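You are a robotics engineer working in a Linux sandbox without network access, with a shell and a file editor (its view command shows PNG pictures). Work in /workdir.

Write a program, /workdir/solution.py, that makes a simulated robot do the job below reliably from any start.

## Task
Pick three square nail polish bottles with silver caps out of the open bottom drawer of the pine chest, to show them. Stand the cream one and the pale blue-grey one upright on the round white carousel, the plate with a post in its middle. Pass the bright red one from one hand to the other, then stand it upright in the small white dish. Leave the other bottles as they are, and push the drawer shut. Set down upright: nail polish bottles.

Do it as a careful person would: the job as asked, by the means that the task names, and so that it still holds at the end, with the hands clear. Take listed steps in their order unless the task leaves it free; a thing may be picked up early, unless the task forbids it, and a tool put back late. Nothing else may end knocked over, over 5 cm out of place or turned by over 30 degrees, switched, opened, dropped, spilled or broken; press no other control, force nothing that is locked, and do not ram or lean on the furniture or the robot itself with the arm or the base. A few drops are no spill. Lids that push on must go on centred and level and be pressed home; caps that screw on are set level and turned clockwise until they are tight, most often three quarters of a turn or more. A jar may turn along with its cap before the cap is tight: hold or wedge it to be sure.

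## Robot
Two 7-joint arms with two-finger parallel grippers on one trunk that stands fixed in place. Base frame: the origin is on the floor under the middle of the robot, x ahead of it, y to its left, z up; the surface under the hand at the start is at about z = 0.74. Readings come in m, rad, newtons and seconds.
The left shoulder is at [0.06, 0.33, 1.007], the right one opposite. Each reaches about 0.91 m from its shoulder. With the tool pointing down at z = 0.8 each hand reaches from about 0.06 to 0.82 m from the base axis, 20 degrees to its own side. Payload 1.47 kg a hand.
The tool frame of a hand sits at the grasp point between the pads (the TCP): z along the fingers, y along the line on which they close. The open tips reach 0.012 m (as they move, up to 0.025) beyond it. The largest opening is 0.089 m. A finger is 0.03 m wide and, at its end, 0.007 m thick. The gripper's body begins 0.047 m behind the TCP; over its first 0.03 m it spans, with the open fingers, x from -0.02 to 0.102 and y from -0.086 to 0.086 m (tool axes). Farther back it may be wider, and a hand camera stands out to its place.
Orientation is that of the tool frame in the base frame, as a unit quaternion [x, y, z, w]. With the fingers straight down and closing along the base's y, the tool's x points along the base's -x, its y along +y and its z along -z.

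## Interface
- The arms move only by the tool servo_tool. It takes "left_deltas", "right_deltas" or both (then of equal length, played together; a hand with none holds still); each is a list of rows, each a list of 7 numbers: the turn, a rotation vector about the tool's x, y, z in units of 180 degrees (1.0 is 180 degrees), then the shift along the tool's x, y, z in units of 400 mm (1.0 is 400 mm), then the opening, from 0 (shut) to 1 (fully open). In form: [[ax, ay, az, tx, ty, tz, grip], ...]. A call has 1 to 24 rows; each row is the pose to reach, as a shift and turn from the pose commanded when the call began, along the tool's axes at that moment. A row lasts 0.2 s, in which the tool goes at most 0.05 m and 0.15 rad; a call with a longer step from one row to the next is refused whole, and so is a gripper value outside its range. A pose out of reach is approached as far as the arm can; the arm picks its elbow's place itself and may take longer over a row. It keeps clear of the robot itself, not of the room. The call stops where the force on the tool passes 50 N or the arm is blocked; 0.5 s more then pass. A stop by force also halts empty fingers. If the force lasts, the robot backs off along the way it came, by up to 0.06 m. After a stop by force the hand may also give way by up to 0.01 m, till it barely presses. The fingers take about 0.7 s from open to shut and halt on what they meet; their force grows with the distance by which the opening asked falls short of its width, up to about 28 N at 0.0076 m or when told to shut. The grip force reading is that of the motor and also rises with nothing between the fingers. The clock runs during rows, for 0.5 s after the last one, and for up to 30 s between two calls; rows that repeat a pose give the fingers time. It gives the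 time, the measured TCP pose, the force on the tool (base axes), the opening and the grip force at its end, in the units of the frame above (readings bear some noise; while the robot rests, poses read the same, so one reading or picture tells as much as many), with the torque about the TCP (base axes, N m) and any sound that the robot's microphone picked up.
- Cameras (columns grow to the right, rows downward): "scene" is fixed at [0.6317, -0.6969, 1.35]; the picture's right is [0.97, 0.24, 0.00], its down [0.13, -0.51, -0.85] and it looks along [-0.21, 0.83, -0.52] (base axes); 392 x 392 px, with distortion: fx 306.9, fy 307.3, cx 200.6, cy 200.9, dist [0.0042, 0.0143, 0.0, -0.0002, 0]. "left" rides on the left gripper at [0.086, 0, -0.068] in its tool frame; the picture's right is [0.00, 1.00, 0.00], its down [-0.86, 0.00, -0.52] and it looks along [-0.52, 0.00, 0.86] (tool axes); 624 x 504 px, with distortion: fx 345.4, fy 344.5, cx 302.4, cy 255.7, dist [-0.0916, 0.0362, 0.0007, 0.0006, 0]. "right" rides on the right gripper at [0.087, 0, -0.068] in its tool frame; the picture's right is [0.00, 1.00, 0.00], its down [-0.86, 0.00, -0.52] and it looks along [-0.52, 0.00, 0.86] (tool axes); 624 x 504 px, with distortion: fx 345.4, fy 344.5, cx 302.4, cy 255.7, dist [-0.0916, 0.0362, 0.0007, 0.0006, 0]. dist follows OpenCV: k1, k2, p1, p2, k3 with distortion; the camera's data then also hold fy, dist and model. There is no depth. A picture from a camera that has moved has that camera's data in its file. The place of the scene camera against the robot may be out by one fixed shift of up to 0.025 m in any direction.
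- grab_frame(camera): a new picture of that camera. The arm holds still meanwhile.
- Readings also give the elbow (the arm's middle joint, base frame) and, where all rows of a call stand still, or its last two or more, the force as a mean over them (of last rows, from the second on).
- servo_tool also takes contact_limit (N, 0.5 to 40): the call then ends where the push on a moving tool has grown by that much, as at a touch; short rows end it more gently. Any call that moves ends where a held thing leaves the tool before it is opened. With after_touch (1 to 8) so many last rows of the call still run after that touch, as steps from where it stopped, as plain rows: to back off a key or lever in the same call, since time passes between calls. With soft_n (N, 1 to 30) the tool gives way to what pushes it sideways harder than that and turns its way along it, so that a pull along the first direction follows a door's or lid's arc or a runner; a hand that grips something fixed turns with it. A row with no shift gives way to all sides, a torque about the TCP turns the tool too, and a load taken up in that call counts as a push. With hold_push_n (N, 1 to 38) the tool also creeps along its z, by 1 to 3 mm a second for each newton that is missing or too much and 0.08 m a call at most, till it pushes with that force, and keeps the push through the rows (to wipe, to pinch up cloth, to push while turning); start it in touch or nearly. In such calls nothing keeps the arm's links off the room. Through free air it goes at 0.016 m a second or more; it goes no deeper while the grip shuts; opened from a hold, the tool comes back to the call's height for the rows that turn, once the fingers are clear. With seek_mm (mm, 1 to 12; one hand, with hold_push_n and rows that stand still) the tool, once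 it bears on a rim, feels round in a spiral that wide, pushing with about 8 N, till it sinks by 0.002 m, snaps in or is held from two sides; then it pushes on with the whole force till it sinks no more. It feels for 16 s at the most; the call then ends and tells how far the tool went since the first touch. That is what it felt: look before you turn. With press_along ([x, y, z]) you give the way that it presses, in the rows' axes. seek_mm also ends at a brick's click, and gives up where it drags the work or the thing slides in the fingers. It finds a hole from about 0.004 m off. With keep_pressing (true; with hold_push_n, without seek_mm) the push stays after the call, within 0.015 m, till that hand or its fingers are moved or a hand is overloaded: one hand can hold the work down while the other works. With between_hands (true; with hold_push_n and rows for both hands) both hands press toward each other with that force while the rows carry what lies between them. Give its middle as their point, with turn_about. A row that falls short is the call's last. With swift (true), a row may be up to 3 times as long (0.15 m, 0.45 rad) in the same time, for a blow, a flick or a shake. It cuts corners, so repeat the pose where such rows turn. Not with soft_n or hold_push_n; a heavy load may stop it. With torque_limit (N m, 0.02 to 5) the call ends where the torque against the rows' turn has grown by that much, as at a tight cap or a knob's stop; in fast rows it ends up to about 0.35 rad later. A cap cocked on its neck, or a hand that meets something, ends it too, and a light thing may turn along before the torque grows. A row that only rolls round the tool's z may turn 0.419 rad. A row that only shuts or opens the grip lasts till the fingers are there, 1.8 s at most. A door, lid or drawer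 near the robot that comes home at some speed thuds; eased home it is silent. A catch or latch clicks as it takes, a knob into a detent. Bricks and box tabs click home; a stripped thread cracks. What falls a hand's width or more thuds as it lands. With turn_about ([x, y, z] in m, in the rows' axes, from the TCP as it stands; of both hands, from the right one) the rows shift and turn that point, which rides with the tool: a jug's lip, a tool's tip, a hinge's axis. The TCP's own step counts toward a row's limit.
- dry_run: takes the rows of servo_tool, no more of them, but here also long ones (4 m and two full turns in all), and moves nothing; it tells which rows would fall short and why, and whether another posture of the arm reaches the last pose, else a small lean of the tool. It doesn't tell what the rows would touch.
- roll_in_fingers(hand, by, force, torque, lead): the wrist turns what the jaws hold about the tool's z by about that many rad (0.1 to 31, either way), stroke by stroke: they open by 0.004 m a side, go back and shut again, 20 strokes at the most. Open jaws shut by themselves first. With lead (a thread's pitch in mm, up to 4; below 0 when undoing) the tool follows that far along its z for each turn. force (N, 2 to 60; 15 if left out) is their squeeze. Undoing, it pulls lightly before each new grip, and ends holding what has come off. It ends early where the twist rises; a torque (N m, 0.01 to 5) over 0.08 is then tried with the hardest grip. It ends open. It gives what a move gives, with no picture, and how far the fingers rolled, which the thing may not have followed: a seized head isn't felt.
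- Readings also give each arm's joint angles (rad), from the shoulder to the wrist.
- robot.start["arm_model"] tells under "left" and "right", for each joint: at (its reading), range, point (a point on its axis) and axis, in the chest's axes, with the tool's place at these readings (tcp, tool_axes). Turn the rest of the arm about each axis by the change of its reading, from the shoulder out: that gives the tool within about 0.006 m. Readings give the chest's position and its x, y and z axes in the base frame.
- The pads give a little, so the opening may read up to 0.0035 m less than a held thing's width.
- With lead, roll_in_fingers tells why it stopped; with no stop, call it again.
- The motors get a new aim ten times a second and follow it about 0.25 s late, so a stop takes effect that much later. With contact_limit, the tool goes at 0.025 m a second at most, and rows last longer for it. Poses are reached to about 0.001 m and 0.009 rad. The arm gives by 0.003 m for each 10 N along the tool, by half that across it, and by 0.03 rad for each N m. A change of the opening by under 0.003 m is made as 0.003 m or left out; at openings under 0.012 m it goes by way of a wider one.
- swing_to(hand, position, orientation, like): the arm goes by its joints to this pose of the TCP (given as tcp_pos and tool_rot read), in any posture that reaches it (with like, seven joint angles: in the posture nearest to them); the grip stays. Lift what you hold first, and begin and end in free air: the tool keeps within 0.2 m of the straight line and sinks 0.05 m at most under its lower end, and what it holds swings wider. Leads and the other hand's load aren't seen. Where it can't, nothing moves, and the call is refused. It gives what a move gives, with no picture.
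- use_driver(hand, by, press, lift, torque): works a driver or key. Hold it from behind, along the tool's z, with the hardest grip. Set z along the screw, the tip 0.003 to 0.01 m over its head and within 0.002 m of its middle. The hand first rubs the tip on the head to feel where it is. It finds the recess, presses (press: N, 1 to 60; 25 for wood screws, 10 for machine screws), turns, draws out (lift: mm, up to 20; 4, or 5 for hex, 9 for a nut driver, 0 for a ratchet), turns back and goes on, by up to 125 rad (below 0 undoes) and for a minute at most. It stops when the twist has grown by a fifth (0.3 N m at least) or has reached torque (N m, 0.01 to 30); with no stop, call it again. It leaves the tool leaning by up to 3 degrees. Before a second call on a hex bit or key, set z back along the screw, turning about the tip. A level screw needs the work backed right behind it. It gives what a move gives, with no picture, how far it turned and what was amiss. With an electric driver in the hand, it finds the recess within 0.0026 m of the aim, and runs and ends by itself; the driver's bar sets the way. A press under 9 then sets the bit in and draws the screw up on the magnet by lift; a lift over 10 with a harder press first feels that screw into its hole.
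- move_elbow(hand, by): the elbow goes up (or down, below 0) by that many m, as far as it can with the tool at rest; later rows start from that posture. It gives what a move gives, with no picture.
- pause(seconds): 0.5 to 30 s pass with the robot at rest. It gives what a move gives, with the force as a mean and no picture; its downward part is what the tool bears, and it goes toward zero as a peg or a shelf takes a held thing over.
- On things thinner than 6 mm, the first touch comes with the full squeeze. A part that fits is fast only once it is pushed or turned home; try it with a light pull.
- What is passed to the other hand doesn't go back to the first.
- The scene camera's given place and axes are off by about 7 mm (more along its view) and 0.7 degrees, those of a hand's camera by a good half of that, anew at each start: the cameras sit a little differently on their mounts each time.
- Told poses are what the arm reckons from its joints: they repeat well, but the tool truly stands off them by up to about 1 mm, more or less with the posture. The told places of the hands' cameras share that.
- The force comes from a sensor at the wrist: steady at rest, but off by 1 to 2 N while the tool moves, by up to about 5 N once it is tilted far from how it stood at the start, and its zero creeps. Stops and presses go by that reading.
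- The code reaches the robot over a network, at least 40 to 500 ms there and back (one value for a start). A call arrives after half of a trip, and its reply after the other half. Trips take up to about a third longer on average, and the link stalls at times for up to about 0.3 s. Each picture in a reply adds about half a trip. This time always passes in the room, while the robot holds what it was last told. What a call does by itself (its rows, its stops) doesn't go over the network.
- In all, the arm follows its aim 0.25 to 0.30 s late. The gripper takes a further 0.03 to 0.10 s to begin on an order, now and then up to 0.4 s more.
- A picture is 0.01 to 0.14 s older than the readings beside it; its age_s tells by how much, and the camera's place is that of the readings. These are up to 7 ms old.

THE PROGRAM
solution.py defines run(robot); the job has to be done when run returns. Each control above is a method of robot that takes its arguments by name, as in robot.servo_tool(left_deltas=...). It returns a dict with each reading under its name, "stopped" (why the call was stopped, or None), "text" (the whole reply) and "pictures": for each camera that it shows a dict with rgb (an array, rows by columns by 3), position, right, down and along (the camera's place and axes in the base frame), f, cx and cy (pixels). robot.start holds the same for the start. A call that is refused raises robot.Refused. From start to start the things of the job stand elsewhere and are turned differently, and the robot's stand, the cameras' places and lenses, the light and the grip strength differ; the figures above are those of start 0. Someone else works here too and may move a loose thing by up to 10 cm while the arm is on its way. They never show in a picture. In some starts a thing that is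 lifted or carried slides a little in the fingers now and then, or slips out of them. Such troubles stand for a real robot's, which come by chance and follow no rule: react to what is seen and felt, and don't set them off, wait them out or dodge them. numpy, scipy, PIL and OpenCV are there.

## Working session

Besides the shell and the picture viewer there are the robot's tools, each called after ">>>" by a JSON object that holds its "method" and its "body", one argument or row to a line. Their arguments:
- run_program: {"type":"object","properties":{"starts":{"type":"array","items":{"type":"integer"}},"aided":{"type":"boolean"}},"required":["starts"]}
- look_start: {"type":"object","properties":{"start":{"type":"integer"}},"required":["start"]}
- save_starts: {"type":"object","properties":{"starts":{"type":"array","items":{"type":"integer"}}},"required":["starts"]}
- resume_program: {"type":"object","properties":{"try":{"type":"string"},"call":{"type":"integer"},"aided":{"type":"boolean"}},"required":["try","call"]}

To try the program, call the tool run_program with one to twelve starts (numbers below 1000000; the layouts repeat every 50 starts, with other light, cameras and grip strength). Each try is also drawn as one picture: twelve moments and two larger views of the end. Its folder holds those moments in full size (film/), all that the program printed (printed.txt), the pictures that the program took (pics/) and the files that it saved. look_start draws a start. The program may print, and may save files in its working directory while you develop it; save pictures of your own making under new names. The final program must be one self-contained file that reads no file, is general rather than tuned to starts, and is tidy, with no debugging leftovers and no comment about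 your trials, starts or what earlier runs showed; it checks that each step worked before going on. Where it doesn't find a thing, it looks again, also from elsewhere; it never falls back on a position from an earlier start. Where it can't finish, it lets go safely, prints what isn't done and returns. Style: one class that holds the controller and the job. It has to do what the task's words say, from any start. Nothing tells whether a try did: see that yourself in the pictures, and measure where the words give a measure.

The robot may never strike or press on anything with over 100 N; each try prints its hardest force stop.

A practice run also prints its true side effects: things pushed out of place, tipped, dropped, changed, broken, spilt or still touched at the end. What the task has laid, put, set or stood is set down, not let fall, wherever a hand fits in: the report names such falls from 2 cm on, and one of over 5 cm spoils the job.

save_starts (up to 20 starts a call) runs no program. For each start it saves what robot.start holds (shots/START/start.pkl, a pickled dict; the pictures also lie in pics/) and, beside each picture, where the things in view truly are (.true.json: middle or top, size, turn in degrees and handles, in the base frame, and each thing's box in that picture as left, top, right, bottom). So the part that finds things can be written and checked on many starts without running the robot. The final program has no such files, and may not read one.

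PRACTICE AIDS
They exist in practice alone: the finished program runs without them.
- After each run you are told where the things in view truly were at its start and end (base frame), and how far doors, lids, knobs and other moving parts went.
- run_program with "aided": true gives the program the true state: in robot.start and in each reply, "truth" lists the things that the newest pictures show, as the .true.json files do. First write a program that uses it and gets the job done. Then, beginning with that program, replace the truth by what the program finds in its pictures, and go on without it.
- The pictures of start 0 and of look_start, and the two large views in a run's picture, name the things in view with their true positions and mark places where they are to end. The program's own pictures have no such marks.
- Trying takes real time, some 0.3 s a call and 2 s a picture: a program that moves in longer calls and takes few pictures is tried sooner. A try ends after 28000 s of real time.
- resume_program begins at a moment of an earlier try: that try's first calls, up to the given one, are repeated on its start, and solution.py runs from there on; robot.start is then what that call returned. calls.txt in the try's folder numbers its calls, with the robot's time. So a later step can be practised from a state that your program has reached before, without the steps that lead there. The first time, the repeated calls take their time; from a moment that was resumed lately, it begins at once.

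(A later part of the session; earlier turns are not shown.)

>>> {"method": "run_program", "body": {
  "starts": [100,101,102,103,104,107],
  "aided": true
}}

```text
start 100: the program ran to its end; ended at 227 s after 130 calls; force stops 0; side effects: none; picture: runs/012_start100/film.png
truly, at the start (base frame, m): nail polish bottle middle [0.766, 0.074, 0.827], turned -78.0 degrees; polish carousel top [0.41, 0.15, 0.758], turned -90.0 degrees; nail polish bottle middle [0.802, 0.066, 0.828], turned -84.0 degrees; nail polish bottle middle [0.789, 0.025, 0.828], turned -90.0 degrees; trinket dish middle [0.352, -0.157, 0.752], turned 10.0 degrees; bottom drawer middle [0.743, -0.048, 0.831], slid to 0.253 (shut 0.0, open 0.27); carousel plate middle [0.41, 0.15, 0.767], turned to -0.0 degrees (shut 0.0, open 360.0); brush cap middle [0.625, 0.044, 0.84], turned -94.0 degrees; brush cap middle [0.652, 0.075, 0.84], turned -94.0 degrees; brush cap middle [0.623, 0.011, 0.84], turned -94.0 degrees; nail polish bottle middle [0.652, 0.075, 0.827], turned -94.0 degrees; swatch plate middle [0.55, 0.24, 0.745], turned -90.0 degrees; nail polish bottle middle [0.623, 0.011, 0.827], turned -94.0 degrees; brush cap middle [0.62, -0.035, 0.84], turned -94.0 degrees; brush cap middle [0.648, -0.015, 0.84], turned -94.0 degrees; brush cap middle [0.617, -0.079, 0.84], turned -94.0 degrees
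truly, at the end (base frame, m): nail polish bottle middle [0.367, 0.146, 0.784], turned -18.0 degrees; polish carousel top [0.41, 0.15, 0.758], turned -89.0 degrees; nail polish bottle middle [0.434, 0.111, 0.785], turned -24.0 degrees; nail polish bottle middle [0.351, -0.162, 0.774], turned 180.0 degrees; trinket dish middle [0.352, -0.157, 0.752], turned 10.0 degrees; bottom drawer middle [0.996, -0.048, 0.831], slid to -0.0 (shut 0.0, open 0.27); brush cap middle [0.367, 0.146, 0.8], turned -18.0 degrees; brush cap middle [0.351, -0.162, 0.791], turned 180.0 degrees; brush cap middle [0.434, 0.111, 0.801], turned -24.0 degrees; carousel plate middle [0.41, 0.15, 0.767], turned to 0.8 degrees (shut 0.0, open 360.0); swatch plate middle [0.55, 0.24, 0.745], turned -90.0 degrees; practice nail middle [0.56, -0.3, 0.753], turned -90.0 degrees; practice nail middle [0.56, -0.36, 0.753], turned -90.0 degrees; practice nail middle [0.56, -0.42, 0.753], turned -90.0 degrees; buffing block middle [0.63, 0.24, 0.752], turned -86.0 degrees; brush cap middle [0.67, -0.295, 0.78], turned -90.0 degrees
truly, parts that move: bottom drawer slides from 0 (shut) to 270 (open) mm: 253 at the start, -0 to 253 on the way, -0 at the end; carousel plate turns from 0 (shut) to 360 (open) degrees: -0 at the start, -0 to 0.8 on the way, 0.8 at the end

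start 101: the program ran to its end; ended at 238 s after 128 calls; force stops 0; side effects: none; picture: runs/012_start101/film.png
truly, at the start (base frame, m): nail polish bottle middle [0.766, 0.174, 0.827], turned -78.0 degrees; polish carousel top [0.41, 0.25, 0.758], turned -90.0 degrees; nail polish bottle middle [0.802, 0.166, 0.828], turned -84.0 degrees; nail polish bottle middle [0.789, 0.125, 0.828], turned -90.0 degrees; trinket dish middle [0.344, 0.052, 0.752], turned -76.0 degrees; bottom drawer middle [0.743, 0.052, 0.831], slid to 0.253 (shut 0.0, open 0.27); brush cap middle [0.617, 0.021, 0.84], turned -94.0 degrees; brush cap middle [0.645, -0.062, 0.836], turned -60.0 degrees; carousel plate middle [0.41, 0.25, 0.767], turned to -0.0 degrees (shut 0.0, open 360.0); brush cap middle [0.62, 0.065, 0.84], turned -94.0 degrees; nail polish bottle middle [0.617, 0.021, 0.826], turned -94.0 degrees; brush cap middle [0.645, 0.029, 0.84], turned -94.0 degrees; nail polish bottle middle [0.645, -0.062, 0.823], turned -60.0 degrees; brush cap middle [0.646, 0.057, 0.84], turned -94.0 degrees; nail polish bottle middle [0.62, 0.065, 0.826], turned -94.0 degrees; practice nail middle [0.56, -0.2, 0.753], turned -90.0 degrees
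truly, at the end (base frame, m): nail polish bottle middle [0.361, 0.241, 0.784], turned -18.0 degrees; nail polish bottle middle [0.428, 0.205, 0.785], turned -24.0 degrees; nail polish bottle middle [0.344, 0.05, 0.774], turned -160.0 degrees; trinket dish middle [0.344, 0.052, 0.752], turned -76.0 degrees; bottom drawer middle [0.992, 0.052, 0.831], slid to 0.0045 (shut 0.0, open 0.27); brush cap middle [0.361, 0.241, 0.8], turned -18.0 degrees; brush cap middle [0.428, 0.205, 0.801], turned -24.0 degrees; carousel plate middle [0.41, 0.25, 0.767], turned to 0.4 degrees (shut 0.0, open 360.0); brush cap middle [0.344, 0.05, 0.791], turned -160.0 degrees; practice nail middle [0.56, -0.26, 0.753], turned -90.0 degrees; swatch plate middle [0.55, 0.34, 0.745], turned -90.0 degrees; practice nail middle [0.56, -0.2, 0.753], turned -90.0 degrees; practice nail middle [0.56, -0.32, 0.753], turned -90.0 degrees; brush cap middle [0.67, -0.195, 0.78], turned -90.0 degrees; buffing block middle [0.63, 0.34, 0.752], turned -86.0 degrees; foam pad middle [0.56, -0.45, 0.75]
truly, parts that move: bottom drawer slides from 0 (shut) to 270 (open) mm: 253 at the start, 4.5 to 253 on the way, 4.5 at the end; carousel plate turns from 0 (shut) to 360 (open) degrees: -0 at the start, -0 to 0.6 on the way, 0.4 at the end

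start 102: the program ran to its end; ended at 207 s after 127 calls; force stops 0; side effects: none; picture: runs/012_start102/film.png
truly, at the start (base frame, m): nail polish bottle middle [0.716, 0.125, 0.827], turned -78.0 degrees; polish carousel top [0.36, 0.2, 0.758], turned -90.0 degrees; nail polish bottle middle [0.752, 0.117, 0.828], turned -84.0 degrees; nail polish bottle middle [0.739, 0.075, 0.828], turned -90.0 degrees; trinket dish middle [0.335, 0.029, 0.752], turned 34.0 degrees; bottom drawer middle [0.693, 0.003, 0.831], slid to 0.253 (shut 0.0, open 0.27); carousel plate middle [0.36, 0.2, 0.767], turned to -0.0 degrees (shut 0.0, open 360.0); brush cap middle [0.602, 0.125, 0.84], turned -94.0 degrees; swatch plate middle [0.5, 0.29, 0.745], turned -90.0 degrees; brush cap middle [0.575, 0.095, 0.84], turned -94.0 degrees; brush cap middle [0.595, -0.021, 0.84], turned -94.0 degrees; buffing block middle [0.58, 0.29, 0.752], turned -86.0 degrees; brush cap middle [0.595, -0.112, 0.836], turned -60.0 degrees; nail polish bottle middle [0.602, 0.125, 0.827], turned -94.0 degrees; brush cap middle [0.596, 0.007, 0.84], turned -94.0 degrees; brush cap middle [0.573, 0.061, 0.84], turned -94.0 degrees
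truly, at the end (base frame, m): nail polish bottle middle [0.376, 0.157, 0.785], turned -24.0 degrees; nail polish bottle middle [0.334, 0.028, 0.774], turned -160.0 degrees; trinket dish middle [0.335, 0.029, 0.752], turned 34.0 degrees; bottom drawer middle [0.946, 0.003, 0.831], slid to 0.0 (shut 0.0, open 0.27); carousel plate middle [0.36, 0.2, 0.767], turned to -0.4 degrees (shut 0.0, open 360.0); brush cap middle [0.334, 0.028, 0.791], turned -160.0 degrees; swatch plate middle [0.5, 0.29, 0.745], turned -90.0 degrees; practice nail middle [0.51, -0.25, 0.753], turned -90.0 degrees; practice nail middle [0.51, -0.31, 0.753], turned -90.0 degrees; practice nail middle [0.51, -0.37, 0.753], turned -90.0 degrees; brush cap middle [0.62, -0.245, 0.78], turned -90.0 degrees; buffing block middle [0.58, 0.29, 0.752], turned -86.0 degrees; top coat bottle middle [0.62, -0.245, 0.765], turned -90.0 degrees; foam pad middle [0.51, -0.5, 0.75]; brush cap middle [0.69, -0.245, 0.78], turned -90.0 degrees
truly, parts that move: bottom drawer slides from 0 (shut) to 270 (open) mm: 253 at the start, -0 to 253 on the way, 0 at the end; carousel plate turns from 0 (shut) to 360 (open) degrees: -0 at the start, -0.4 to 0.1 on the way, -0.4 at the end

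start 103: the program ran to its end; ended at 254 s after 134 calls; force stops 0; side effects: none; picture: runs/012_start103/film.png
truly, at the start (base frame, m): nail polish bottle middle [0.716, 0.124, 0.827], turned -78.0 degrees; polish carousel top [0.36, 0.2, 0.758], turned -90.0 degrees; nail polish bottle middle [0.752, 0.116, 0.828], turned -84.0 degrees; nail polish bottle middle [0.739, 0.075, 0.828], turned -90.0 degrees; trinket dish middle [0.342, -0.075, 0.752], turned 175.0 degrees; bottom drawer middle [0.693, 0.002, 0.831], slid to 0.253 (shut 0.0, open 0.27); brush cap middle [0.575, 0.094, 0.84], turned -94.0 degrees; brush cap middle [0.602, 0.125, 0.84], turned -94.0 degrees; brush cap middle [0.573, 0.061, 0.84], turned -94.0 degrees; carousel plate middle [0.36, 0.2, 0.767], turned to -0.0 degrees (shut 0.0, open 360.0); nail polish bottle middle [0.575, 0.094, 0.827], turned -94.0 degrees; nail polish bottle middle [0.602, 0.125, 0.827], turned -94.0 degrees; brush cap middle [0.57, 0.015, 0.84], turned -94.0 degrees; nail polish bottle middle [0.573, 0.061, 0.827], turned -94.0 degrees; brush cap middle [0.598, 0.035, 0.84], turned -94.0 degrees; brush cap middle [0.567, -0.029, 0.84], turned -94.0 degrees
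truly, at the end (base frame, m): nail polish bottle middle [0.299, 0.378, 0.766], turned -1.0 degrees; polish carousel top [0.36, 0.2, 0.758], turned -89.0 degrees; nail polish bottle middle [0.376, 0.152, 0.785], turned -16.0 degrees; nail polish bottle middle [0.303, -0.376, 0.766], turned 143.0 degrees; trinket dish middle [0.342, -0.075, 0.752], turned 175.0 degrees; bottom drawer middle [0.946, 0.002, 0.831], slid to 0.0 (shut 0.0, open 0.27); brush cap middle [0.376, 0.152, 0.801], turned -16.0 degrees; brush cap middle [0.303, -0.376, 0.783], turned 143.0 degrees; brush cap middle [0.299, 0.378, 0.782], turned -1.0 degrees; carousel plate middle [0.36, 0.2, 0.767], turned to 0.6 degrees (shut 0.0, open 360.0); practice nail middle [0.51, -0.25, 0.753], turned -90.0 degrees; swatch plate middle [0.5, 0.29, 0.745], turned -90.0 degrees; practice nail middle [0.51, -0.31, 0.753], turned -90.0 degrees; practice nail middle [0.51, -0.37, 0.753], turned -90.0 degrees; brush cap middle [0.62, -0.245, 0.78], turned -90.0 degrees; buffing block middle [0.58, 0.29, 0.752], turned -86.0 degrees
truly, parts that move: bottom drawer slides from 0 (shut) to 270 (open) mm: 253 at the start, -0 to 253 on the way, 0 at the end; carousel plate turns from 0 (shut) to 360 (open) degrees: -0 at the start, -0 to 0.6 on the way, 0.6 at the end; remover pump head slides from 0 (shut) to 12 (open) mm: -0 at the start, -0 to -0 on the way, -0 at the end
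Setback (stand the cream bottle on the carousel): injected
Setback (stand the cream bottle on the carousel): injected
Setback (stand the cream bottle on the carousel): injected
Setback (stand the cream bottle on the carousel): injected
Setback (stand the cream bottle on the carousel): injected
Not done: stand the cream bottle on the carousel
Setback (stand the blue-grey bottle on it too): the bottle slipped out of the left hand
Setback (pass the red bottle on and stand it in the dish): injected
Setback (pass the red bottle on and stand it in the dish): injected
Setback (pass the red bottle on and stand it in the dish): injected
Setback (pass the red bottle on and stand it in the dish): injected
Setback (pass the red bottle on and stand it in the dish): injected
Not done: pass the red bottle on and stand it in the dish

start 104: the program ran to its end; ended at 396 s after 241 calls; force stops 0; side effects: none; picture: runs/012_start104/film.png
truly, at the start (base frame, m): nail polish bottle middle [0.716, 0.024, 0.827], turned -78.0 degrees; polish carousel top [0.36, 0.1, 0.758], turned -90.0 degrees; nail polish bottle middle [0.752, 0.016, 0.828], turned -84.0 degrees; nail polish bottle middle [0.739, -0.025, 0.828], turned -90.0 degrees; trinket dish middle [0.342, -0.138, 0.752], turned 15.0 degrees; bottom drawer middle [0.693, -0.098, 0.831], slid to 0.253 (shut 0.0, open 0.27); brush cap middle [0.567, -0.129, 0.84], turned -94.0 degrees; brush cap middle [0.595, -0.212, 0.836], turned -60.0 degrees; brush cap middle [0.57, -0.085, 0.84], turned -94.0 degrees; brush cap middle [0.595, -0.121, 0.84], turned -94.0 degrees; nail polish bottle middle [0.567, -0.129, 0.826], turned -94.0 degrees; brush cap middle [0.596, -0.093, 0.84], turned -94.0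 degrees; brush cap middle [0.631, -0.169, 0.833], turned -120.0 degrees; brush cap middle [0.573, -0.039, 0.84], turned -94.0 degrees; brush cap middle [0.598, -0.065, 0.84], turned -94.0 degrees; nail polish bottle middle [0.57, -0.085, 0.826], turned -94.0 degrees
truly, at the end (base frame, m): nail polish bottle middle [0.31, 0.092, 0.784], turned -19.0 degrees; polish carousel top [0.36, 0.1, 0.758], turned -90.0 degrees; nail polish bottle middle [0.375, 0.055, 0.785], turned -20.0 degrees; nail polish bottle middle [0.341, -0.134, 0.774], turned -179.0 degrees; trinket dish middle [0.342, -0.138, 0.752], turned 15.0 degrees; bottom drawer middle [0.946, -0.098, 0.831], slid to 0.0 (shut 0.0, open 0.27); brush cap middle [0.341, -0.134, 0.791], turned -179.0 degrees; brush cap middle [0.31, 0.092, 0.8], turned -19.0 degrees; brush cap middle [0.375, 0.055, 0.801], turned -20.0 degrees; carousel plate middle [0.36, 0.1, 0.767], turned to 0.1 degrees (shut 0.0, open 360.0); swatch plate middle [0.5, 0.19, 0.745], turned -90.0 degrees; practice nail middle [0.51, -0.35, 0.753], turned -90.0 degrees; practice nail middle [0.51, -0.41, 0.753], turned -90.0 degrees; buffing block middle [0.58, 0.19, 0.752], turned -86.0 degrees; brush cap middle [0.62, -0.345, 0.78], turned -90.0 degrees; practice nail middle [0.51, -0.47, 0.753], turned -90.0 degrees
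truly, parts that move: bottom drawer slides from 0 (shut) to 270 (open) mm: 253 at the start, -0 to 253 on the way, 0 at the end; carousel plate turns from 0 (shut) to 360 (open) degrees: -0 at the start, -0 to 0.2 on the way, 0.1 at the end
Setback (stand the cream bottle on the carousel): the bottle slipped out of the left hand
Setback (stand the cream bottle on the carousel): injected drop
Setback (stand the blue-grey bottle on it too): injected drop
Setback (stand the blue-grey bottle on it too): injected drop
Setback (pass the red bottle on and stand it in the dish): injected drop
Setback (pass the red bottle on and stand it in the dish): injected drop

start 107: the program ran to its end; ended at 255 s after 128 calls; force stops 0; side effects: none; picture: runs/012_start107/film.png
truly, at the start (base frame, m): nail polish bottle middle [0.716, 0.124, 0.827], turned -78.0 degrees; polish carousel top [0.36, 0.2, 0.758], turned -90.0 degrees; nail polish bottle middle [0.752, 0.116, 0.828], turned -84.0 degrees; nail polish bottle middle [0.739, 0.075, 0.828], turned -90.0 degrees; trinket dish middle [0.339, -0.314, 0.752], turned 43.0 degrees; bottom drawer middle [0.693, 0.002, 0.831], slid to 0.253 (shut 0.0, open 0.27); carousel plate middle [0.36, 0.2, 0.767], turned to -0.0 degrees (shut 0.0, open 360.0); brush cap middle [0.575, 0.094, 0.84], turned -94.0 degrees; brush cap middle [0.602, 0.125, 0.84], turned -94.0 degrees; brush cap middle [0.573, 0.061, 0.84], turned -94.0 degrees; nail polish bottle middle [0.602, 0.125, 0.827], turned -94.0 degrees; swatch plate middle [0.5, 0.29, 0.745], turned -90.0 degrees; brush cap middle [0.567, -0.029, 0.84], turned -94.0 degrees; nail polish bottle middle [0.573, 0.061, 0.827], turned -94.0 degrees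; brush cap middle [0.57, 0.015, 0.84], turned -94.0 degrees; brush cap middle [0.598, 0.035, 0.84], turned -94.0 degrees
truly, at the end (base frame, m): nail polish bottle middle [0.313, 0.195, 0.784], turned -17.0 degrees; nail polish bottle middle [0.379, 0.158, 0.785], turned -24.0 degrees; nail polish bottle middle [0.341, -0.31, 0.774], turned 150.0 degrees; trinket dish middle [0.339, -0.314, 0.752], turned 43.0 degrees; bottom drawer middle [0.946, 0.002, 0.831], slid to 0.0 (shut 0.0, open 0.27); brush cap middle [0.313, 0.195, 0.8], turned -17.0 degrees; brush cap middle [0.379, 0.158, 0.801], turned -24.0 degrees; brush cap middle [0.341, -0.31, 0.791], turned 150.0 degrees; carousel plate middle [0.36, 0.2, 0.767], turned to 1.1 degrees (shut 0.0, open 360.0); swatch plate middle [0.5, 0.29, 0.745], turned -90.0 degrees; practice nail middle [0.51, -0.25, 0.753], turned -90.0 degrees; practice nail middle [0.51, -0.31, 0.753], turned -90.0 degrees; practice nail middle [0.51, -0.37, 0.753], turned -90.0 degrees; brush cap middle [0.62, -0.245, 0.78], turned -90.0 degrees; buffing block middle [0.58, 0.29, 0.752], turned -86.0 degrees; top coat bottle middle [0.62, -0.245, 0.765], turned -90.0 degrees
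truly, parts that move: bottom drawer slides from 0 (shut) to 270 (open) mm: 253 at the start, -0 to 253 on the way, 0 at the end; carousel plate turns from 0 (shut) to 360 (open) degrees: -0 at the start, -0 to 1.1 on the way, 1.1 at the end
```

```bash
cd /workdir; grep -n shut_drawer runs/012_start101/log.txt | tail -30; cat -n dev/job.py | sed -n 1,400p
```

```text
148:202.3 park/shut_drawer r [0.3399, -0.25, 1.0701] F [0.0, 0.4, 0.0] w 0.0515  q [0.5, -0.7, -0.2, 2.4, -0.1, 1.4, -2.9] 
149:205.1 shut_drawer l [0.5077, 0.1095, 1.0214] F [0.1, 0.0, 0.2] w 0.0  q [-0.2, -0.4, 0.6, 2.5, -0.8, 0.2, -1.9] 
150:207.3 shut_drawer l [0.5273, 0.1106, 0.9017] F [0.2, -0.1, 0.0] w 0.0  q [-1.2, -0.3, 1.6, 2.4, -1.9, 0.1, -0.8] 
151:210.2 push/shut_drawer l [0.549, 0.1107, 0.9018] F [-0.5, -0.2, 0.6] w 0.0 TOUCH q [-1.4, -0.3, 1.8, 2.3, -1.9, 0.0, -0.8] 
152:215.8 push/shut_drawer l [0.6574, 0.1104, 0.9009] F [-12.4, 1.6, 3.7] w 0.0  q [-1.9, -0.7, 2.0, 1.9, -1.8, -0.3, -0.7] 
153:221.5 push/shut_drawer l [0.7751, 0.1106, 0.9007] F [-12.5, 0.5, 1.3] w 0.0  q [-2.3, -1.2, 1.8, 1.0, -1.8, -0.7, -0.2] 
154:222.9 push/shut_drawer l [0.7872, 0.1108, 0.9008] F [-11.9, 1.1, 1.2] w 0.0  q [-2.4, -1.3, 1.7, 0.8, -1.8, -0.8, -0.1] 
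155:226.4 push/shut_drawer l [0.7961, 0.1108, 0.9009] F [-12.4, 1.5, 0.9] w 0.0  q [-2.5, -1.4, 1.5, 0.5, -1.7, -0.9, 0.1] ['left hand out of reach, approached as far as the arm can: row 13 (row 13: the arm is stret']
156:228.7 push/shut_drawer l [0.798, 0.1105, 0.9008] F [-12.6, 0.3, 1.5] w 0.0  q [-2.5, -1.4, 1.5, 0.5, -1.7, -0.9, 0.1] ['left hand out of reach, approached as far as the arm can: row 6 (row 6: the arm is stretch']
157:230.4 shut_drawer l [0.7603, 0.1152, 0.9] F [0.0, -0.1, 0.2] w 0.0  q [-2.2, -1.3, 1.7, 1.2, -1.6, -0.8, -0.4] 
158:232.4 shut_drawer l [0.7005, 0.1156, 0.9802] F [0.3, -0.2, 0.1] w 0.0  q [-2.0, -1.1, 1.5, 1.5, -1.6, -0.8, -0.5] 
     1	"""Show three nail polish bottles from the open bottom drawer of a chest, then shut the drawer.
     2	
     3	The hand cameras are first checked against the fingertips. They then find the drawer's pine front, the
     4	carousel and the dish, and the bottles by the white labels on their caps and the colour of their shoulders.
     5	Bottles leave the drawer by their caps, and everything is set down and pushed home by touch.
     6	Poses are 4 x 4 matrices in the base frame; lengths are in metres, tilts and headings in degrees.
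     7	"""
     8	import itertools
     9	from functools import partial
    10	from types import SimpleNamespace
    11	
    12	import cv2
    13	import numpy as np
    14	from scipy.optimize import least_squares
    15	from scipy.spatial.transform import Rotation
    16	
    17	
    18	class PolishShow:
    19	    # The hand: widest opening, reach of the nearly shut tips, thickness of a finger at its rib, and the
    20	    # straight edges of an open finger's outline (tool x, distance from the pad, tool z).
    21	    WIDEST, TIP, FINGER = 0.0887, 0.025, 0.014
    22	    OUTLINE = np.array([[[15, 7.4, 1], [15, 7.4, 9]], [[15, 6, 11.9], [15, 3, 11.9]],
    23	                        [[10, -0.1, 11.8], [-10, -0.1, 11.8]], [[-14.5, 0, 7], [-14.5, 0, -6]]]) / 1000
    24	    SIDE = {'left': 1, 'right': -1}
    25	    ELBOW_UP = {'left': [0.6, -0.2, -0.3, 2.0, 0.15, 1.8, -2.65], 'right': [0.5, -0.2, -0.15, 2.0, 0.15, 1.8, -2.8]}
    26	
    27	    # The things. The drawer's frame lies at the middle of its front's lower edge, with x into the drawer.
    28	    TABLE = 0.74
    29	    FRONT_EDGE, FRONT_WIDTH, FRONT_HEIGHT, LONGEST_RUN = TABLE + 0.037, 0.348, 0.148, 0.3
    30	    DRAWER_FLOOR, WALL_TOP, WALL_SIDE = TABLE + 0.061, TABLE + 0.148, 0.149
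    31	    PLATES = {'carousel': SimpleNamespace(radius=0.084, wall=0.0055, rim=TABLE + 0.036, floor=TABLE + 0.018),
    32	              'dish': SimpleNamespace(radius=0.0535, wall=0, rim=TABLE + 0.024, floor=TABLE + 0.008)}
    33	    BOTTLE, CAP, LABEL = 0.074, 0.01, 0.0091
    34	    # Mean and spread of a polish's redness, blueness and brightness (see shade), with the cap's label as white.
    35	    SHADES = {'cream': ([0, -0.085, -0.25], [0.07, 0.06, 0.3]),
    36	              'blue-grey': ([-0.11, 0.045, -0.43], [0.08, 0.06, 0.3]),
    37	              'red': ([0.91, -0.05, -0.45], [0.12, 0.1, 0.35])}
    38	
    39	    def __init__(self, robot):
    40	        self.robot = robot
    41	        self.state = dict(robot.start)
    42	        self.aim = {hand: self.measured(hand) for hand in self.SIDE}
    43	        self.opening = {hand: self.state[hand + '_width'] for hand in self.SIDE}
    44	        self.told_mount = {hand: np.linalg.inv(self.aim[hand]) @ self.camera_pose(robot.start['pictures'][hand])
    45	                           for hand in self.SIDE}
    46	        self.mount = dict(self.told_mount)
    47	        self.load = dict.fromkeys(self.SIDE)  # the pose of a held bottle's foot, in the tool's frame
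    48	        self.drawer = None
    49	        self.drawer_out = None
    50	        self.place = {}  # the middles of the plates' rims
    51	        self.goal = {}  # by colour, once a bottle is over its plate: where its foot belongs, and the hand's heading
    52	        self.aside = []  # spots on the table where bottles had to be left
    53	
    54	    # ------------------------------------------------------------------ poses
    55	
    56	    @staticmethod
    57	    def frame(position, rotation):
    58	        pose = np.eye(4)
    59	        pose[:3, :3], pose[:3, 3] = rotation.as_matrix(), position
    60	        return pose
    61	
    62	    @classmethod
    63	    def level(cls, position, heading=0):
    64	        return cls.frame(position, Rotation.from_euler('z', heading, degrees=True))
    65	
    66	    @classmethod
    67	    def tool(cls, position, tilt=0, heading=0):
    68	        """A tool that points down, leaning by the tilt towards the heading."""
    69	        return cls.frame(position, Rotation.from_euler('ZY', [heading, 180 - tilt], degrees=True))
    70	
    71	    @classmethod
    72	    def raised(cls, pose, height):
    73	        return cls.level([0, 0, height]) @ pose
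    74	
    75	    @staticmethod
    76	    def carry(pose, points):
    77	        return np.asarray(points) @ pose[:3, :3].T + pose[:3, 3]
    78	
    79	    @staticmethod
    80	    def between(start, end):
    81	        """The turn (as a rotation vector) and the shift from one pose to another, in the first one's axes."""
    82	        step = np.linalg.inv(start) @ end
    83	        return Rotation.from_matrix(step[:3, :3]).as_rotvec(), step[:3, 3]
    84	
    85	    # ------------------------------------------------------------------ motion
    86	
    87	    def measured(self, hand):
    88	        return self.frame(self.state[hand + '_tcp_pos'], Rotation.from_quat(self.state[hand + '_tool_rot']))
    89	
    90	    def bearing(self, hand, point):
    91	        """The heading from the hand's shoulder to a point."""
    92	        return np.degrees(np.arctan2(point[1] - 0.33 * self.SIDE[hand], point[0] - 0.06))
    93	
    94	    def rows(self, hand, poses):
    95	        grip = min(1.0, max(0.0, self.opening[hand] / self.WIDEST))
    96	        steps = [self.between(self.aim[hand], pose) for pose in poses]
    97	        return {hand + '_deltas': [[*(turn / np.pi).tolist(), *(shift / 0.4).tolist(), grip] for turn, shift in steps]}
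    98	
    99	    def in_reach(self, hand, poses):
   100	        return 'fall short' not in self.robot.dry_run(**self.rows(hand, poses))['text']
   101	
   102	    def settle(self, hand, pose, reply):
   103	        """Takes in the reply to a move, and tells whether the hand got to the pose."""
   104	        self.state.update(reply)
   105	        turn, shift = self.between(pose, self.measured(hand))
   106	        give = 0.005 + 0.0005 * np.linalg.norm(self.state[hand + '_ft_force'])
   107	        arrived = not reply['stopped'] and np.linalg.norm(shift) < give and np.linalg.norm(turn) < 0.05
   108	        self.aim[hand] = pose if arrived else self.measured(hand)
   109	        if self.load[hand] is not None and self.state[hand + '_width'] < 0.01:
   110	            self.load[hand] = None
   111	            raise RuntimeError(f'the bottle slipped out of the {hand} hand')
   112	        return arrived
   113	
   114	    def play(self, hand, poses, **options):
   115	        return self.settle(hand, poses[-1], self.robot.servo_tool(**self.rows(hand, poses), **options))
   116	
   117	    def glide(self, hand, pose, step=0.03, **options):
   118	        """Goes straight to a pose, starting and ending gently; False if something ended the move early."""
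   119	        start = self.aim[hand]
   120	        turn, shift = self.between(start, pose)
   121	        count = int(np.ceil(max(np.linalg.norm(shift) / step, np.linalg.norm(turn) / 0.11)))
   122	        shares = np.cumsum([0.4] + [1] * count + [0.4] if count > 1 else [1])
   123	        poses = [start @ self.frame(shift * share, Rotation.from_rotvec(turn * share)) for share in shares / shares[-1]]
   124	        return all(self.play(hand, poses[k:k + 24], **options) for k in range(0, len(poses), 24))
   125	
   126	    def go(self, hand, pose, step=0.03):
   127	        if not self.glide(hand, pose, step):
   128	            raise RuntimeError(f'the {hand} hand did not get to {np.round(pose[:3, 3], 3)}')
   129	
   130	    def jaws(self, hand, width):
   131	        self.opening[hand] = width
   132	        self.play(hand, [self.aim[hand]])
   133	        return self.state[hand + '_width']
   134	
   135	    def rise(self, hand):
   136	        """Goes straight up until the hand, and what it holds, is above the things around it."""
   137	        pose = self.aim[hand]
   138	        height = self.TABLE + (0.22 if self.load[hand] is None else 0.28)
   139	        if pose[2, 3] < height - 0.005:
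   140	            self.glide(hand, self.raised(pose, height - pose[2, 3]), 0.015)
   141	
   142	    def park(self, hand):
   143	        self.rise(hand)
   144	        self.go(hand, self.tool([0.34, 0.25 * self.SIDE[hand], self.TABLE + 0.33], 5, 10))
   145	
   146	    # ------------------------------------------------------------------ pictures
   147	
   148	    @classmethod
   149	    def camera_pose(cls, picture):
   150	        axes = np.array([picture['right'], picture['down'], picture['along']]).T
   151	        return cls.frame(picture['position'], Rotation.from_matrix(axes))
   152	
   153	    def view_of(self, hand, picture):
   154	        tool = self.camera_pose(picture) @ np.linalg.inv(self.told_mount[hand])
   155	        rgb = np.asarray(picture['rgb'], np.float32)
   156	        return SimpleNamespace(rgb=rgb, grey=np.log(rgb.mean(2) + 12), lens=picture, tool=tool, eye=tool @ self.mount[hand])
   157	
   158	    def look(self, hand):
   159	        """A new picture. Its camera's place tells the hand's pose more finely than the readings do."""
   160	        view = self.view_of(hand, self.robot.grab_frame(camera=hand)['pictures'][hand])
   161	        self.aim[hand] = view.tool
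   162	        return view
   163	
   164	    def look_from(self, hand, pose):
   165	        self.glide(hand, pose)
   166	        return self.look(hand)
   167	
   168	    @staticmethod
   169	    def pixels(lens, points):
   170	        """The pixels of points that are given in the camera's axes."""
   171	        depth = np.maximum(points[..., 2], 1e-3)
   172	        x, y = np.clip(points[..., 0] / depth, -2, 2), np.clip(points[..., 1] / depth, -2, 2)
   173	        k1, k2, p1, p2, k3 = lens['dist']
   174	        r2 = x * x + y * y
   175	        gain = 1 + r2 * (k1 + r2 * (k2 + r2 * k3))
   176	        u = x * gain + 2 * p1 * x * y + p2 * (r2 + 2 * x * x)
   177	        v = y * gain + 2 * p2 * x * y + p1 * (r2 + 2 * y * y)
   178	        return np.stack([lens['f'] * u + lens['cx'], lens['fy'] * v + lens['cy']], -1)
   179	
   180	    def project(self, view, points):
   181	        return self.pixels(view.lens, self.carry(np.linalg.inv(view.eye), points))
   182	
   183	    @staticmethod
   184	    def sample(image, pixels):
   185	        """The image's values at a table of pixels; NaN outside it."""
   186	        return cv2.remap(image, pixels.astype(np.float32), None, cv2.INTER_LINEAR, borderValue=[np.nan] * 4)
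   187	
   188	    def flatten(self, view, image, middle, half, step):
   189	        """The image laid onto a level square, and the square's points. Rows run along x, columns along y."""
   190	        count = round(half / step)
   191	        x, y = np.mgrid[-count:count + 1, -count:count + 1] * step
   192	        grid = np.stack([x, y, np.zeros_like(x)], -1) + middle
   193	        return self.sample(image, self.project(view, grid)), grid
   194	
   195	    def edges(self, image, pixels, normals, reach):
   196	        """Along each normal: how many pixels off the image brightens most steeply, and how steeply."""
   197	        steps = np.arange(-reach, reach + 0.01, 0.25)
   198	        image, normals = cv2.GaussianBlur(image, (0, 0), 0.7), normals[:, None]
   199	        at = pixels[:, None] + normals * steps[:, None]
   200	        slope = np.nan_to_num(self.sample(image, at + normals) - self.sample(image, at - normals))
   201	        steepest = slope.max(1, keepdims=True)
   202	        weight = np.maximum(slope - 0.6 * steepest, 1e-9) * (np.abs(steps - steps[slope.argmax(1), None]) <= 2)
   203	        return weight @ steps / weight.sum(1), steepest[:, 0]
   204	
   205	    def discs(self, view, middle, half, radius, least, wall=0):
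   206	        """Bright level discs around a point, or rings with a wall that thick, best first: (clearness, middle)."""
   207	        cells = max(16, round(radius / 0.0015))
   208	        flat, grid = self.flatten(view, cv2.GaussianBlur(view.grey, (0, 0), 0.8), middle, half + 1.2 * radius, radius / cells)
   209	        slopes = np.nan_to_num(np.gradient(flat))
   210	        slopes /= np.hypot(*slopes) + 0.025
   211	        offsets = np.mgrid[-cells - 2:cells + 3, -cells - 2:cells + 3]
   212	        outer, inner = (np.exp(-((np.hypot(*offsets) - cells * share) / 0.8) ** 2) for share in (1, 1 - wall / radius))
   213	        ring = (outer - inner if wall else outer) / outer.sum()
   214	        score = sum(cv2.filter2D(slope, -1, -offset / cells * ring) for slope, offset in zip(slopes, offsets))
   215	        score *= np.abs(grid - middle).max(-1) <= half
   216	        peaks = (score > least) & (score == cv2.dilate(score, np.ones((2 * cells + 1, 2 * cells + 1))))
   217	        return sorted(((share, self.fit_circle(view, at, radius)) for share, at in zip(score[peaks], grid[peaks])),
   218	                      key=lambda disc: -disc[0])
   219	
   220	    def fit_circle(self, view, middle, radius):
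   221	        """Moves a level circle onto the edge of the bright disc that lies about there."""
   222	        angle = np.linspace(0, 2 * np.pi, 48, endpoint=False)
   223	        spokes = radius * np.c_[np.cos(angle), np.sin(angle), 0 * angle]
   224	        image = np.sqrt(view.rgb.mean(2))
   225	        for _ in range(3):
   226	            at = self.project(view, middle + spokes)
   227	            tangents = np.roll(at, 1, 0) - np.roll(at, -1, 0)
   228	            inward = tangents[:, ::-1] * [1, -1] / (np.linalg.norm(tangents, axis=1, keepdims=True) + 1e-9)
   229	            inward *= np.sign(((at.mean(0) - at) * inward).sum(1, keepdims=True))
   230	            off, steepness = self.edges(image, at, inward, 3)
   231	            weight = np.clip(steepness / max(np.percentile(steepness, 60), 0.01), 0, 1)
   232	            per_mm = np.array([((self.project(view, middle + spokes + mm) - at) * inward).sum(1) for mm in np.eye(3)[:2] / 1000]).T
   233	            fit = least_squares(lambda shift: weight * (per_mm @ shift - off), [0, 0], loss='cauchy', f_scale=0.7)
   234	            middle = middle + np.r_[fit.x, 0] / 1000
   235	        return middle
   236	
   237	    @staticmethod
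   238	    def off_sight(sight, point):
   239	        """How far a point lies from a line of sight, which is a view and a point seen in it."""
   240	        view, seen = sight
   241	        ray = seen - view.eye[:3, 3]
   242	        return np.linalg.norm(np.cross(ray, point - seen)) / np.linalg.norm(ray)
   243	
   244	    @staticmethod
   245	    def crossing(sights):
   246	        """The point nearest to some lines of sight."""
   247	        points = np.array([seen for _, seen in sights])
   248	        rays = points - [view.eye[:3, 3] for view, _ in sights]
   249	        rays /= np.linalg.norm(rays, axis=1, keepdims=True)
   250	        across = np.eye(3) - rays[:, :, None] * rays[:, None]
   251	        return np.linalg.lstsq(across.sum(0), np.einsum('nij,nj->i', across, points), rcond=None)[0]
   252	
   253	    @staticmethod
   254	    def pine(colours):
   255	        """From 0 to 1, how much warmer than grey the colours are."""
   256	        return np.nan_to_num(np.clip((np.log((colours[..., 0] + 5) / (colours[..., 2] + 5)) - 0.1) / 0.25, 0, 1))
   257	
   258	    # ------------------------------------------------------------------ finding things
   259	
   260	    def fit_mount(self, hand, view):
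   261	        """Corrects the camera's place on the hand by where the open fingertips show; False if they don't."""
   262	        start, end = (self.OUTLINE + [0, self.WIDEST / 2, 0]).transpose(1, 0, 2)
   263	        shares = np.linspace(0, 1, 8)[:, None, None]
   264	        finger = np.stack([start + (end - start) * (shares + more) for more in (0, 0.01)]).reshape(2, -1, 3)
   265	        both = np.concatenate([finger, finger * [1, -1, 1]], 1)
   266	        points, onward = self.carry(np.linalg.inv(self.told_mount[hand]), both)
   267	        tangents = self.pixels(view.lens, onward) - self.pixels(view.lens, points)
   268	        outward = tangents[:, ::-1] * [-1, 1] * np.sign(both[0, :, 1:2]) / np.linalg.norm(tangents, axis=1, keepdims=True)
   269	
   270	        def mount_error(motion):
   271	            return self.frame(motion[:3], Rotation.from_rotvec(motion[3:]))
   272	
   273	        def outline(motion):
   274	            return self.pixels(view.lens, self.carry(mount_error(motion), points))
   275	
   276	        shifts = np.mgrid[-13:14, -13:14, -20:21:2].reshape(3, -1).T / 1000
   277	        at, soft = self.pixels(view.lens, points + shifts[:, None]), cv2.GaussianBlur(view.grey, (0, 0), 2)
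   278	        contrast = np.nan_to_num(self.sample(soft, at + 3 * outward) - self.sample(soft, at - 3 * outward)).mean(1)
   279	        motion = np.r_[shifts[contrast.argmax()], 0, 0, 0]
   280	        for reach in (5, 3):
   281	            at = outline(motion)
   282	            seen = at + outward * self.edges(view.rgb.mean(2), at, outward, reach)[0][:, None]
   283	            fit = least_squares(lambda m: np.r_[((outline(m) - seen) * outward).sum(1), m[3:] / 0.005], motion,
   284	                                loss='soft_l1', f_scale=0.5, x_scale=0.001)
   285	            motion = fit.x
   286	        good = contrast.max() > 0.4 and np.percentile(np.abs(fit.fun), 75) < 0.8
   287	        if good:
   288	            self.mount[hand] = self.told_mount[hand] @ np.linalg.inv(mount_error(motion))
   289	        return good
   290	
   291	    def over_table(self, hand, x, y):
   292	        """A pose on the hand's own side from which its camera looks straight down at the table."""
   293	        place = np.array([x, y * self.SIDE[hand], self.TABLE + 0.31])
   294	        return self.tool(place, -28, self.bearing(hand, place) + (35 if hand == 'left' else -25))
   295	
   296	    def wake(self, hand):
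   297	        """Brings an arm into a posture with room in all joints and checks its camera."""
   298	        pose = self.over_table(hand, 0.34, 0.2)
   299	        self.jaws(hand, self.WIDEST)
   300	        for _ in range(2):
   301	            try:
   302	                self.settle(hand, pose, self.robot.swing_to(
   303	                    hand=hand, position=pose[:3, 3].tolist(), like=self.ELBOW_UP[hand],
   304	                    orientation=Rotation.from_matrix(pose[:3, :3]).as_quat().tolist()))
   305	                break
   306	            except self.robot.Refused:
   307	                self.glide(hand, pose)
   308	        for x, y in ((0.34, 0.2), (0.3, 0.13), (0.32, 0.27), (0.28, 0.2)):
   309	            view = self.look_from(hand, self.over_table(hand, x, y))
   310	            if self.fit_mount(hand, view):
   311	                return self.view_of(hand, view.lens)
   312	        raise RuntimeError(f'the {hand} camera does not show its fingertips')
   313	
   314	    def spot_plate(self, name, views):
   315	        plate = self.PLATES[name]
   316	        found = [disc for view in views for disc in self.discs(view, [0.4, 0, plate.rim], 0.55, plate.radius, 0.66, plate.wall)]
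   317	        return max(found, key=lambda disc: disc[0])[1] if found else None
   318	
   319	    def find_plate(self, name, hand, views=()):
   320	        """Finds the dish or the carousel in the given views, or else looks for it over the table."""
   321	        middle = self.spot_plate(name, views)
   322	        for x, y in ((0.36, 0.2), (0.36, 0.03), (0.44, 0.14), (0.36, 0.36), (0.28, 0.1), (0.26, 0.26)):
   323	            if middle is None:
   324	                self.opening[hand] = 0
   325	                middle = self.spot_plate(name, [self.look_from(hand, self.over_table(hand, x, y))])
   326	        if middle is None:
   327	            raise RuntimeError(f'the {name} is nowhere to be seen')
   328	        self.place[name] = middle
   329	
   330	    def still_there(self, name, view):
   331	        plate = self.PLATES[name]
   332	        return bool(self.discs(view, self.place[name], 0.009, plate.radius, 0.33, plate.wall))
   333	
   334	    def spot_drawer(self, view):
   335	        """The drawer's frame, by the lower edge of its pine front and that edge's two ends."""
   336	        step, band, end = 0.002, 0.016, self.FRONT_WIDTH / 2
   337	        flat, grid = self.flatten(view, view.rgb, [0.55, 0, self.FRONT_EDGE], 0.5, step)
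   338	        wood = self.pine(flat / np.nanmedian(flat[:len(flat) // 2], axis=(0, 1)) * 128)
   339	        x, y = np.mgrid[-60:61, -100:101] * step
   340	        best, drawer = 0.8, None
   341	        for heading in range(-25, 26):
   342	            cos, sin = np.cos(np.radians(heading)), np.sin(np.radians(heading))
   343	            deep, wide = x * cos + y * sin, np.abs(y * cos - x * sin)
   344	            behind, before = (deep > 0) & (deep < band), (deep < 0) & (deep > -band)
   345	            parts = ((behind & (wide < end), 1), (before & (wide < end), -1),
   346	                     (behind & (wide < end) & (wide > end - band), 0.3), (behind & (wide > end) & (wide < end + band), -0.3))
   347	            score = cv2.filter2D(wood, -1, sum(weight * part / part.sum() for part, weight in parts))
   348	            if score.max() > best:
   349	                best, drawer = score.max(), self.level(grid.reshape(-1, 3)[score.argmax()], heading)
   350	        return drawer
   351	
   352	    def find_drawer(self):
   353	        self.opening['left'] = 0
   354	        for x, y, tilt in ((0.36, 0.03, 8), (0.33, 0.15, 12), (0.33, -0.06, 12), (0.28, 0.05, 0)):
   355	            self.drawer = self.spot_drawer(self.look_from('left', self.tool([x, y, self.TABLE + 0.36], tilt)))
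   356	            if self.drawer is not None:
   357	                return
   358	        raise RuntimeError('the drawer is nowhere to be seen')
   359	
   360	    def spot_chest(self, view):
   361	        """How far the drawer stands out: where the pine above its opening begins. None if that doesn't show."""
   362	        deep, wide = np.mgrid[0.03:0.34:0.001, -0.13:0.131:0.01]
   363	        points = self.carry(self.drawer, np.stack([deep, wide, np.full_like(deep, self.FRONT_HEIGHT + 0.003)], -1))
   364	        colours = self.sample(view.rgb, self.project(view, points))
   365	        wood = (self.pine(colours) * (colours[..., 1] > 60)).mean(1)
   366	        onset = np.convolve(wood, np.repeat([1, -1], 15) / 15, 'valid')
   367	        return deep[onset.argmax() + 15, 0] if onset.max() > 0.25 else None
   368	
   369	    def labels(self, views, middle, half):
   370	        """The cap labels that two or more views agree on, each as its lines of sight."""
   371	        sights = [(view, seen) for view in views for _, seen in self.discs(view, middle, half, self.LABEL, 0.55)]
   372	        groups = []
   373	        for pair in itertools.combinations(sights, 2):
   374	            if pair[0][0] is not pair[1][0] and np.linalg.norm(pair[0][1] - pair[1][1]) < 0.015:
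   375	                top = self.crossing(pair)
   376	                misses = np.array([self.off_sight(sight, top) for sight in sights])
   377	                agree = np.flatnonzero(misses < 0.0013)
   378	                if len(agree) > 1 and abs(top[2] - middle[2]) < 0.011:
   379	                    groups.append((-len(agree), misses[agree].mean(), agree.tolist()))
   380	        found, used = [], set()
   381	        for *_, agree in sorted(groups):
   382	            if used.isdisjoint(agree):
   383	                used.update(agree)
   384	                found.append([sights[k] for k in agree])
   385	        return found
   386	
   387	    @staticmethod
   388	    def band(view, top, radius, depths, spread):
   389	        """Points round a bottle's axis, at depths under its top, on the side that faces the camera."""
   390	        towards = view.eye[:3, 3] - top
   391	        angles = np.arctan2(towards[1], towards[0]) + np.linspace(-spread, spread, 15)
   392	        depth, angle = np.meshgrid(depths, angles, indexing='ij')
   393	        return top + np.stack([radius * np.cos(angle), radius * np.sin(angle), -depth], -1)
   394	
   395	    def in_sight(self, view, points, tops):
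   396	        """Which of the points are not hidden by the caps that have these tops."""
   397	        rays = view.eye[:3, 3] - points
   398	        clear = np.ones(points.shape[:-1], bool)
   399	        for top, depth in itertools.product(tops, np.arange(0, 0.04, 0.004)):
   400	            share = (top[2] - depth - points[..., 2:]) / rays[..., 2:]
```

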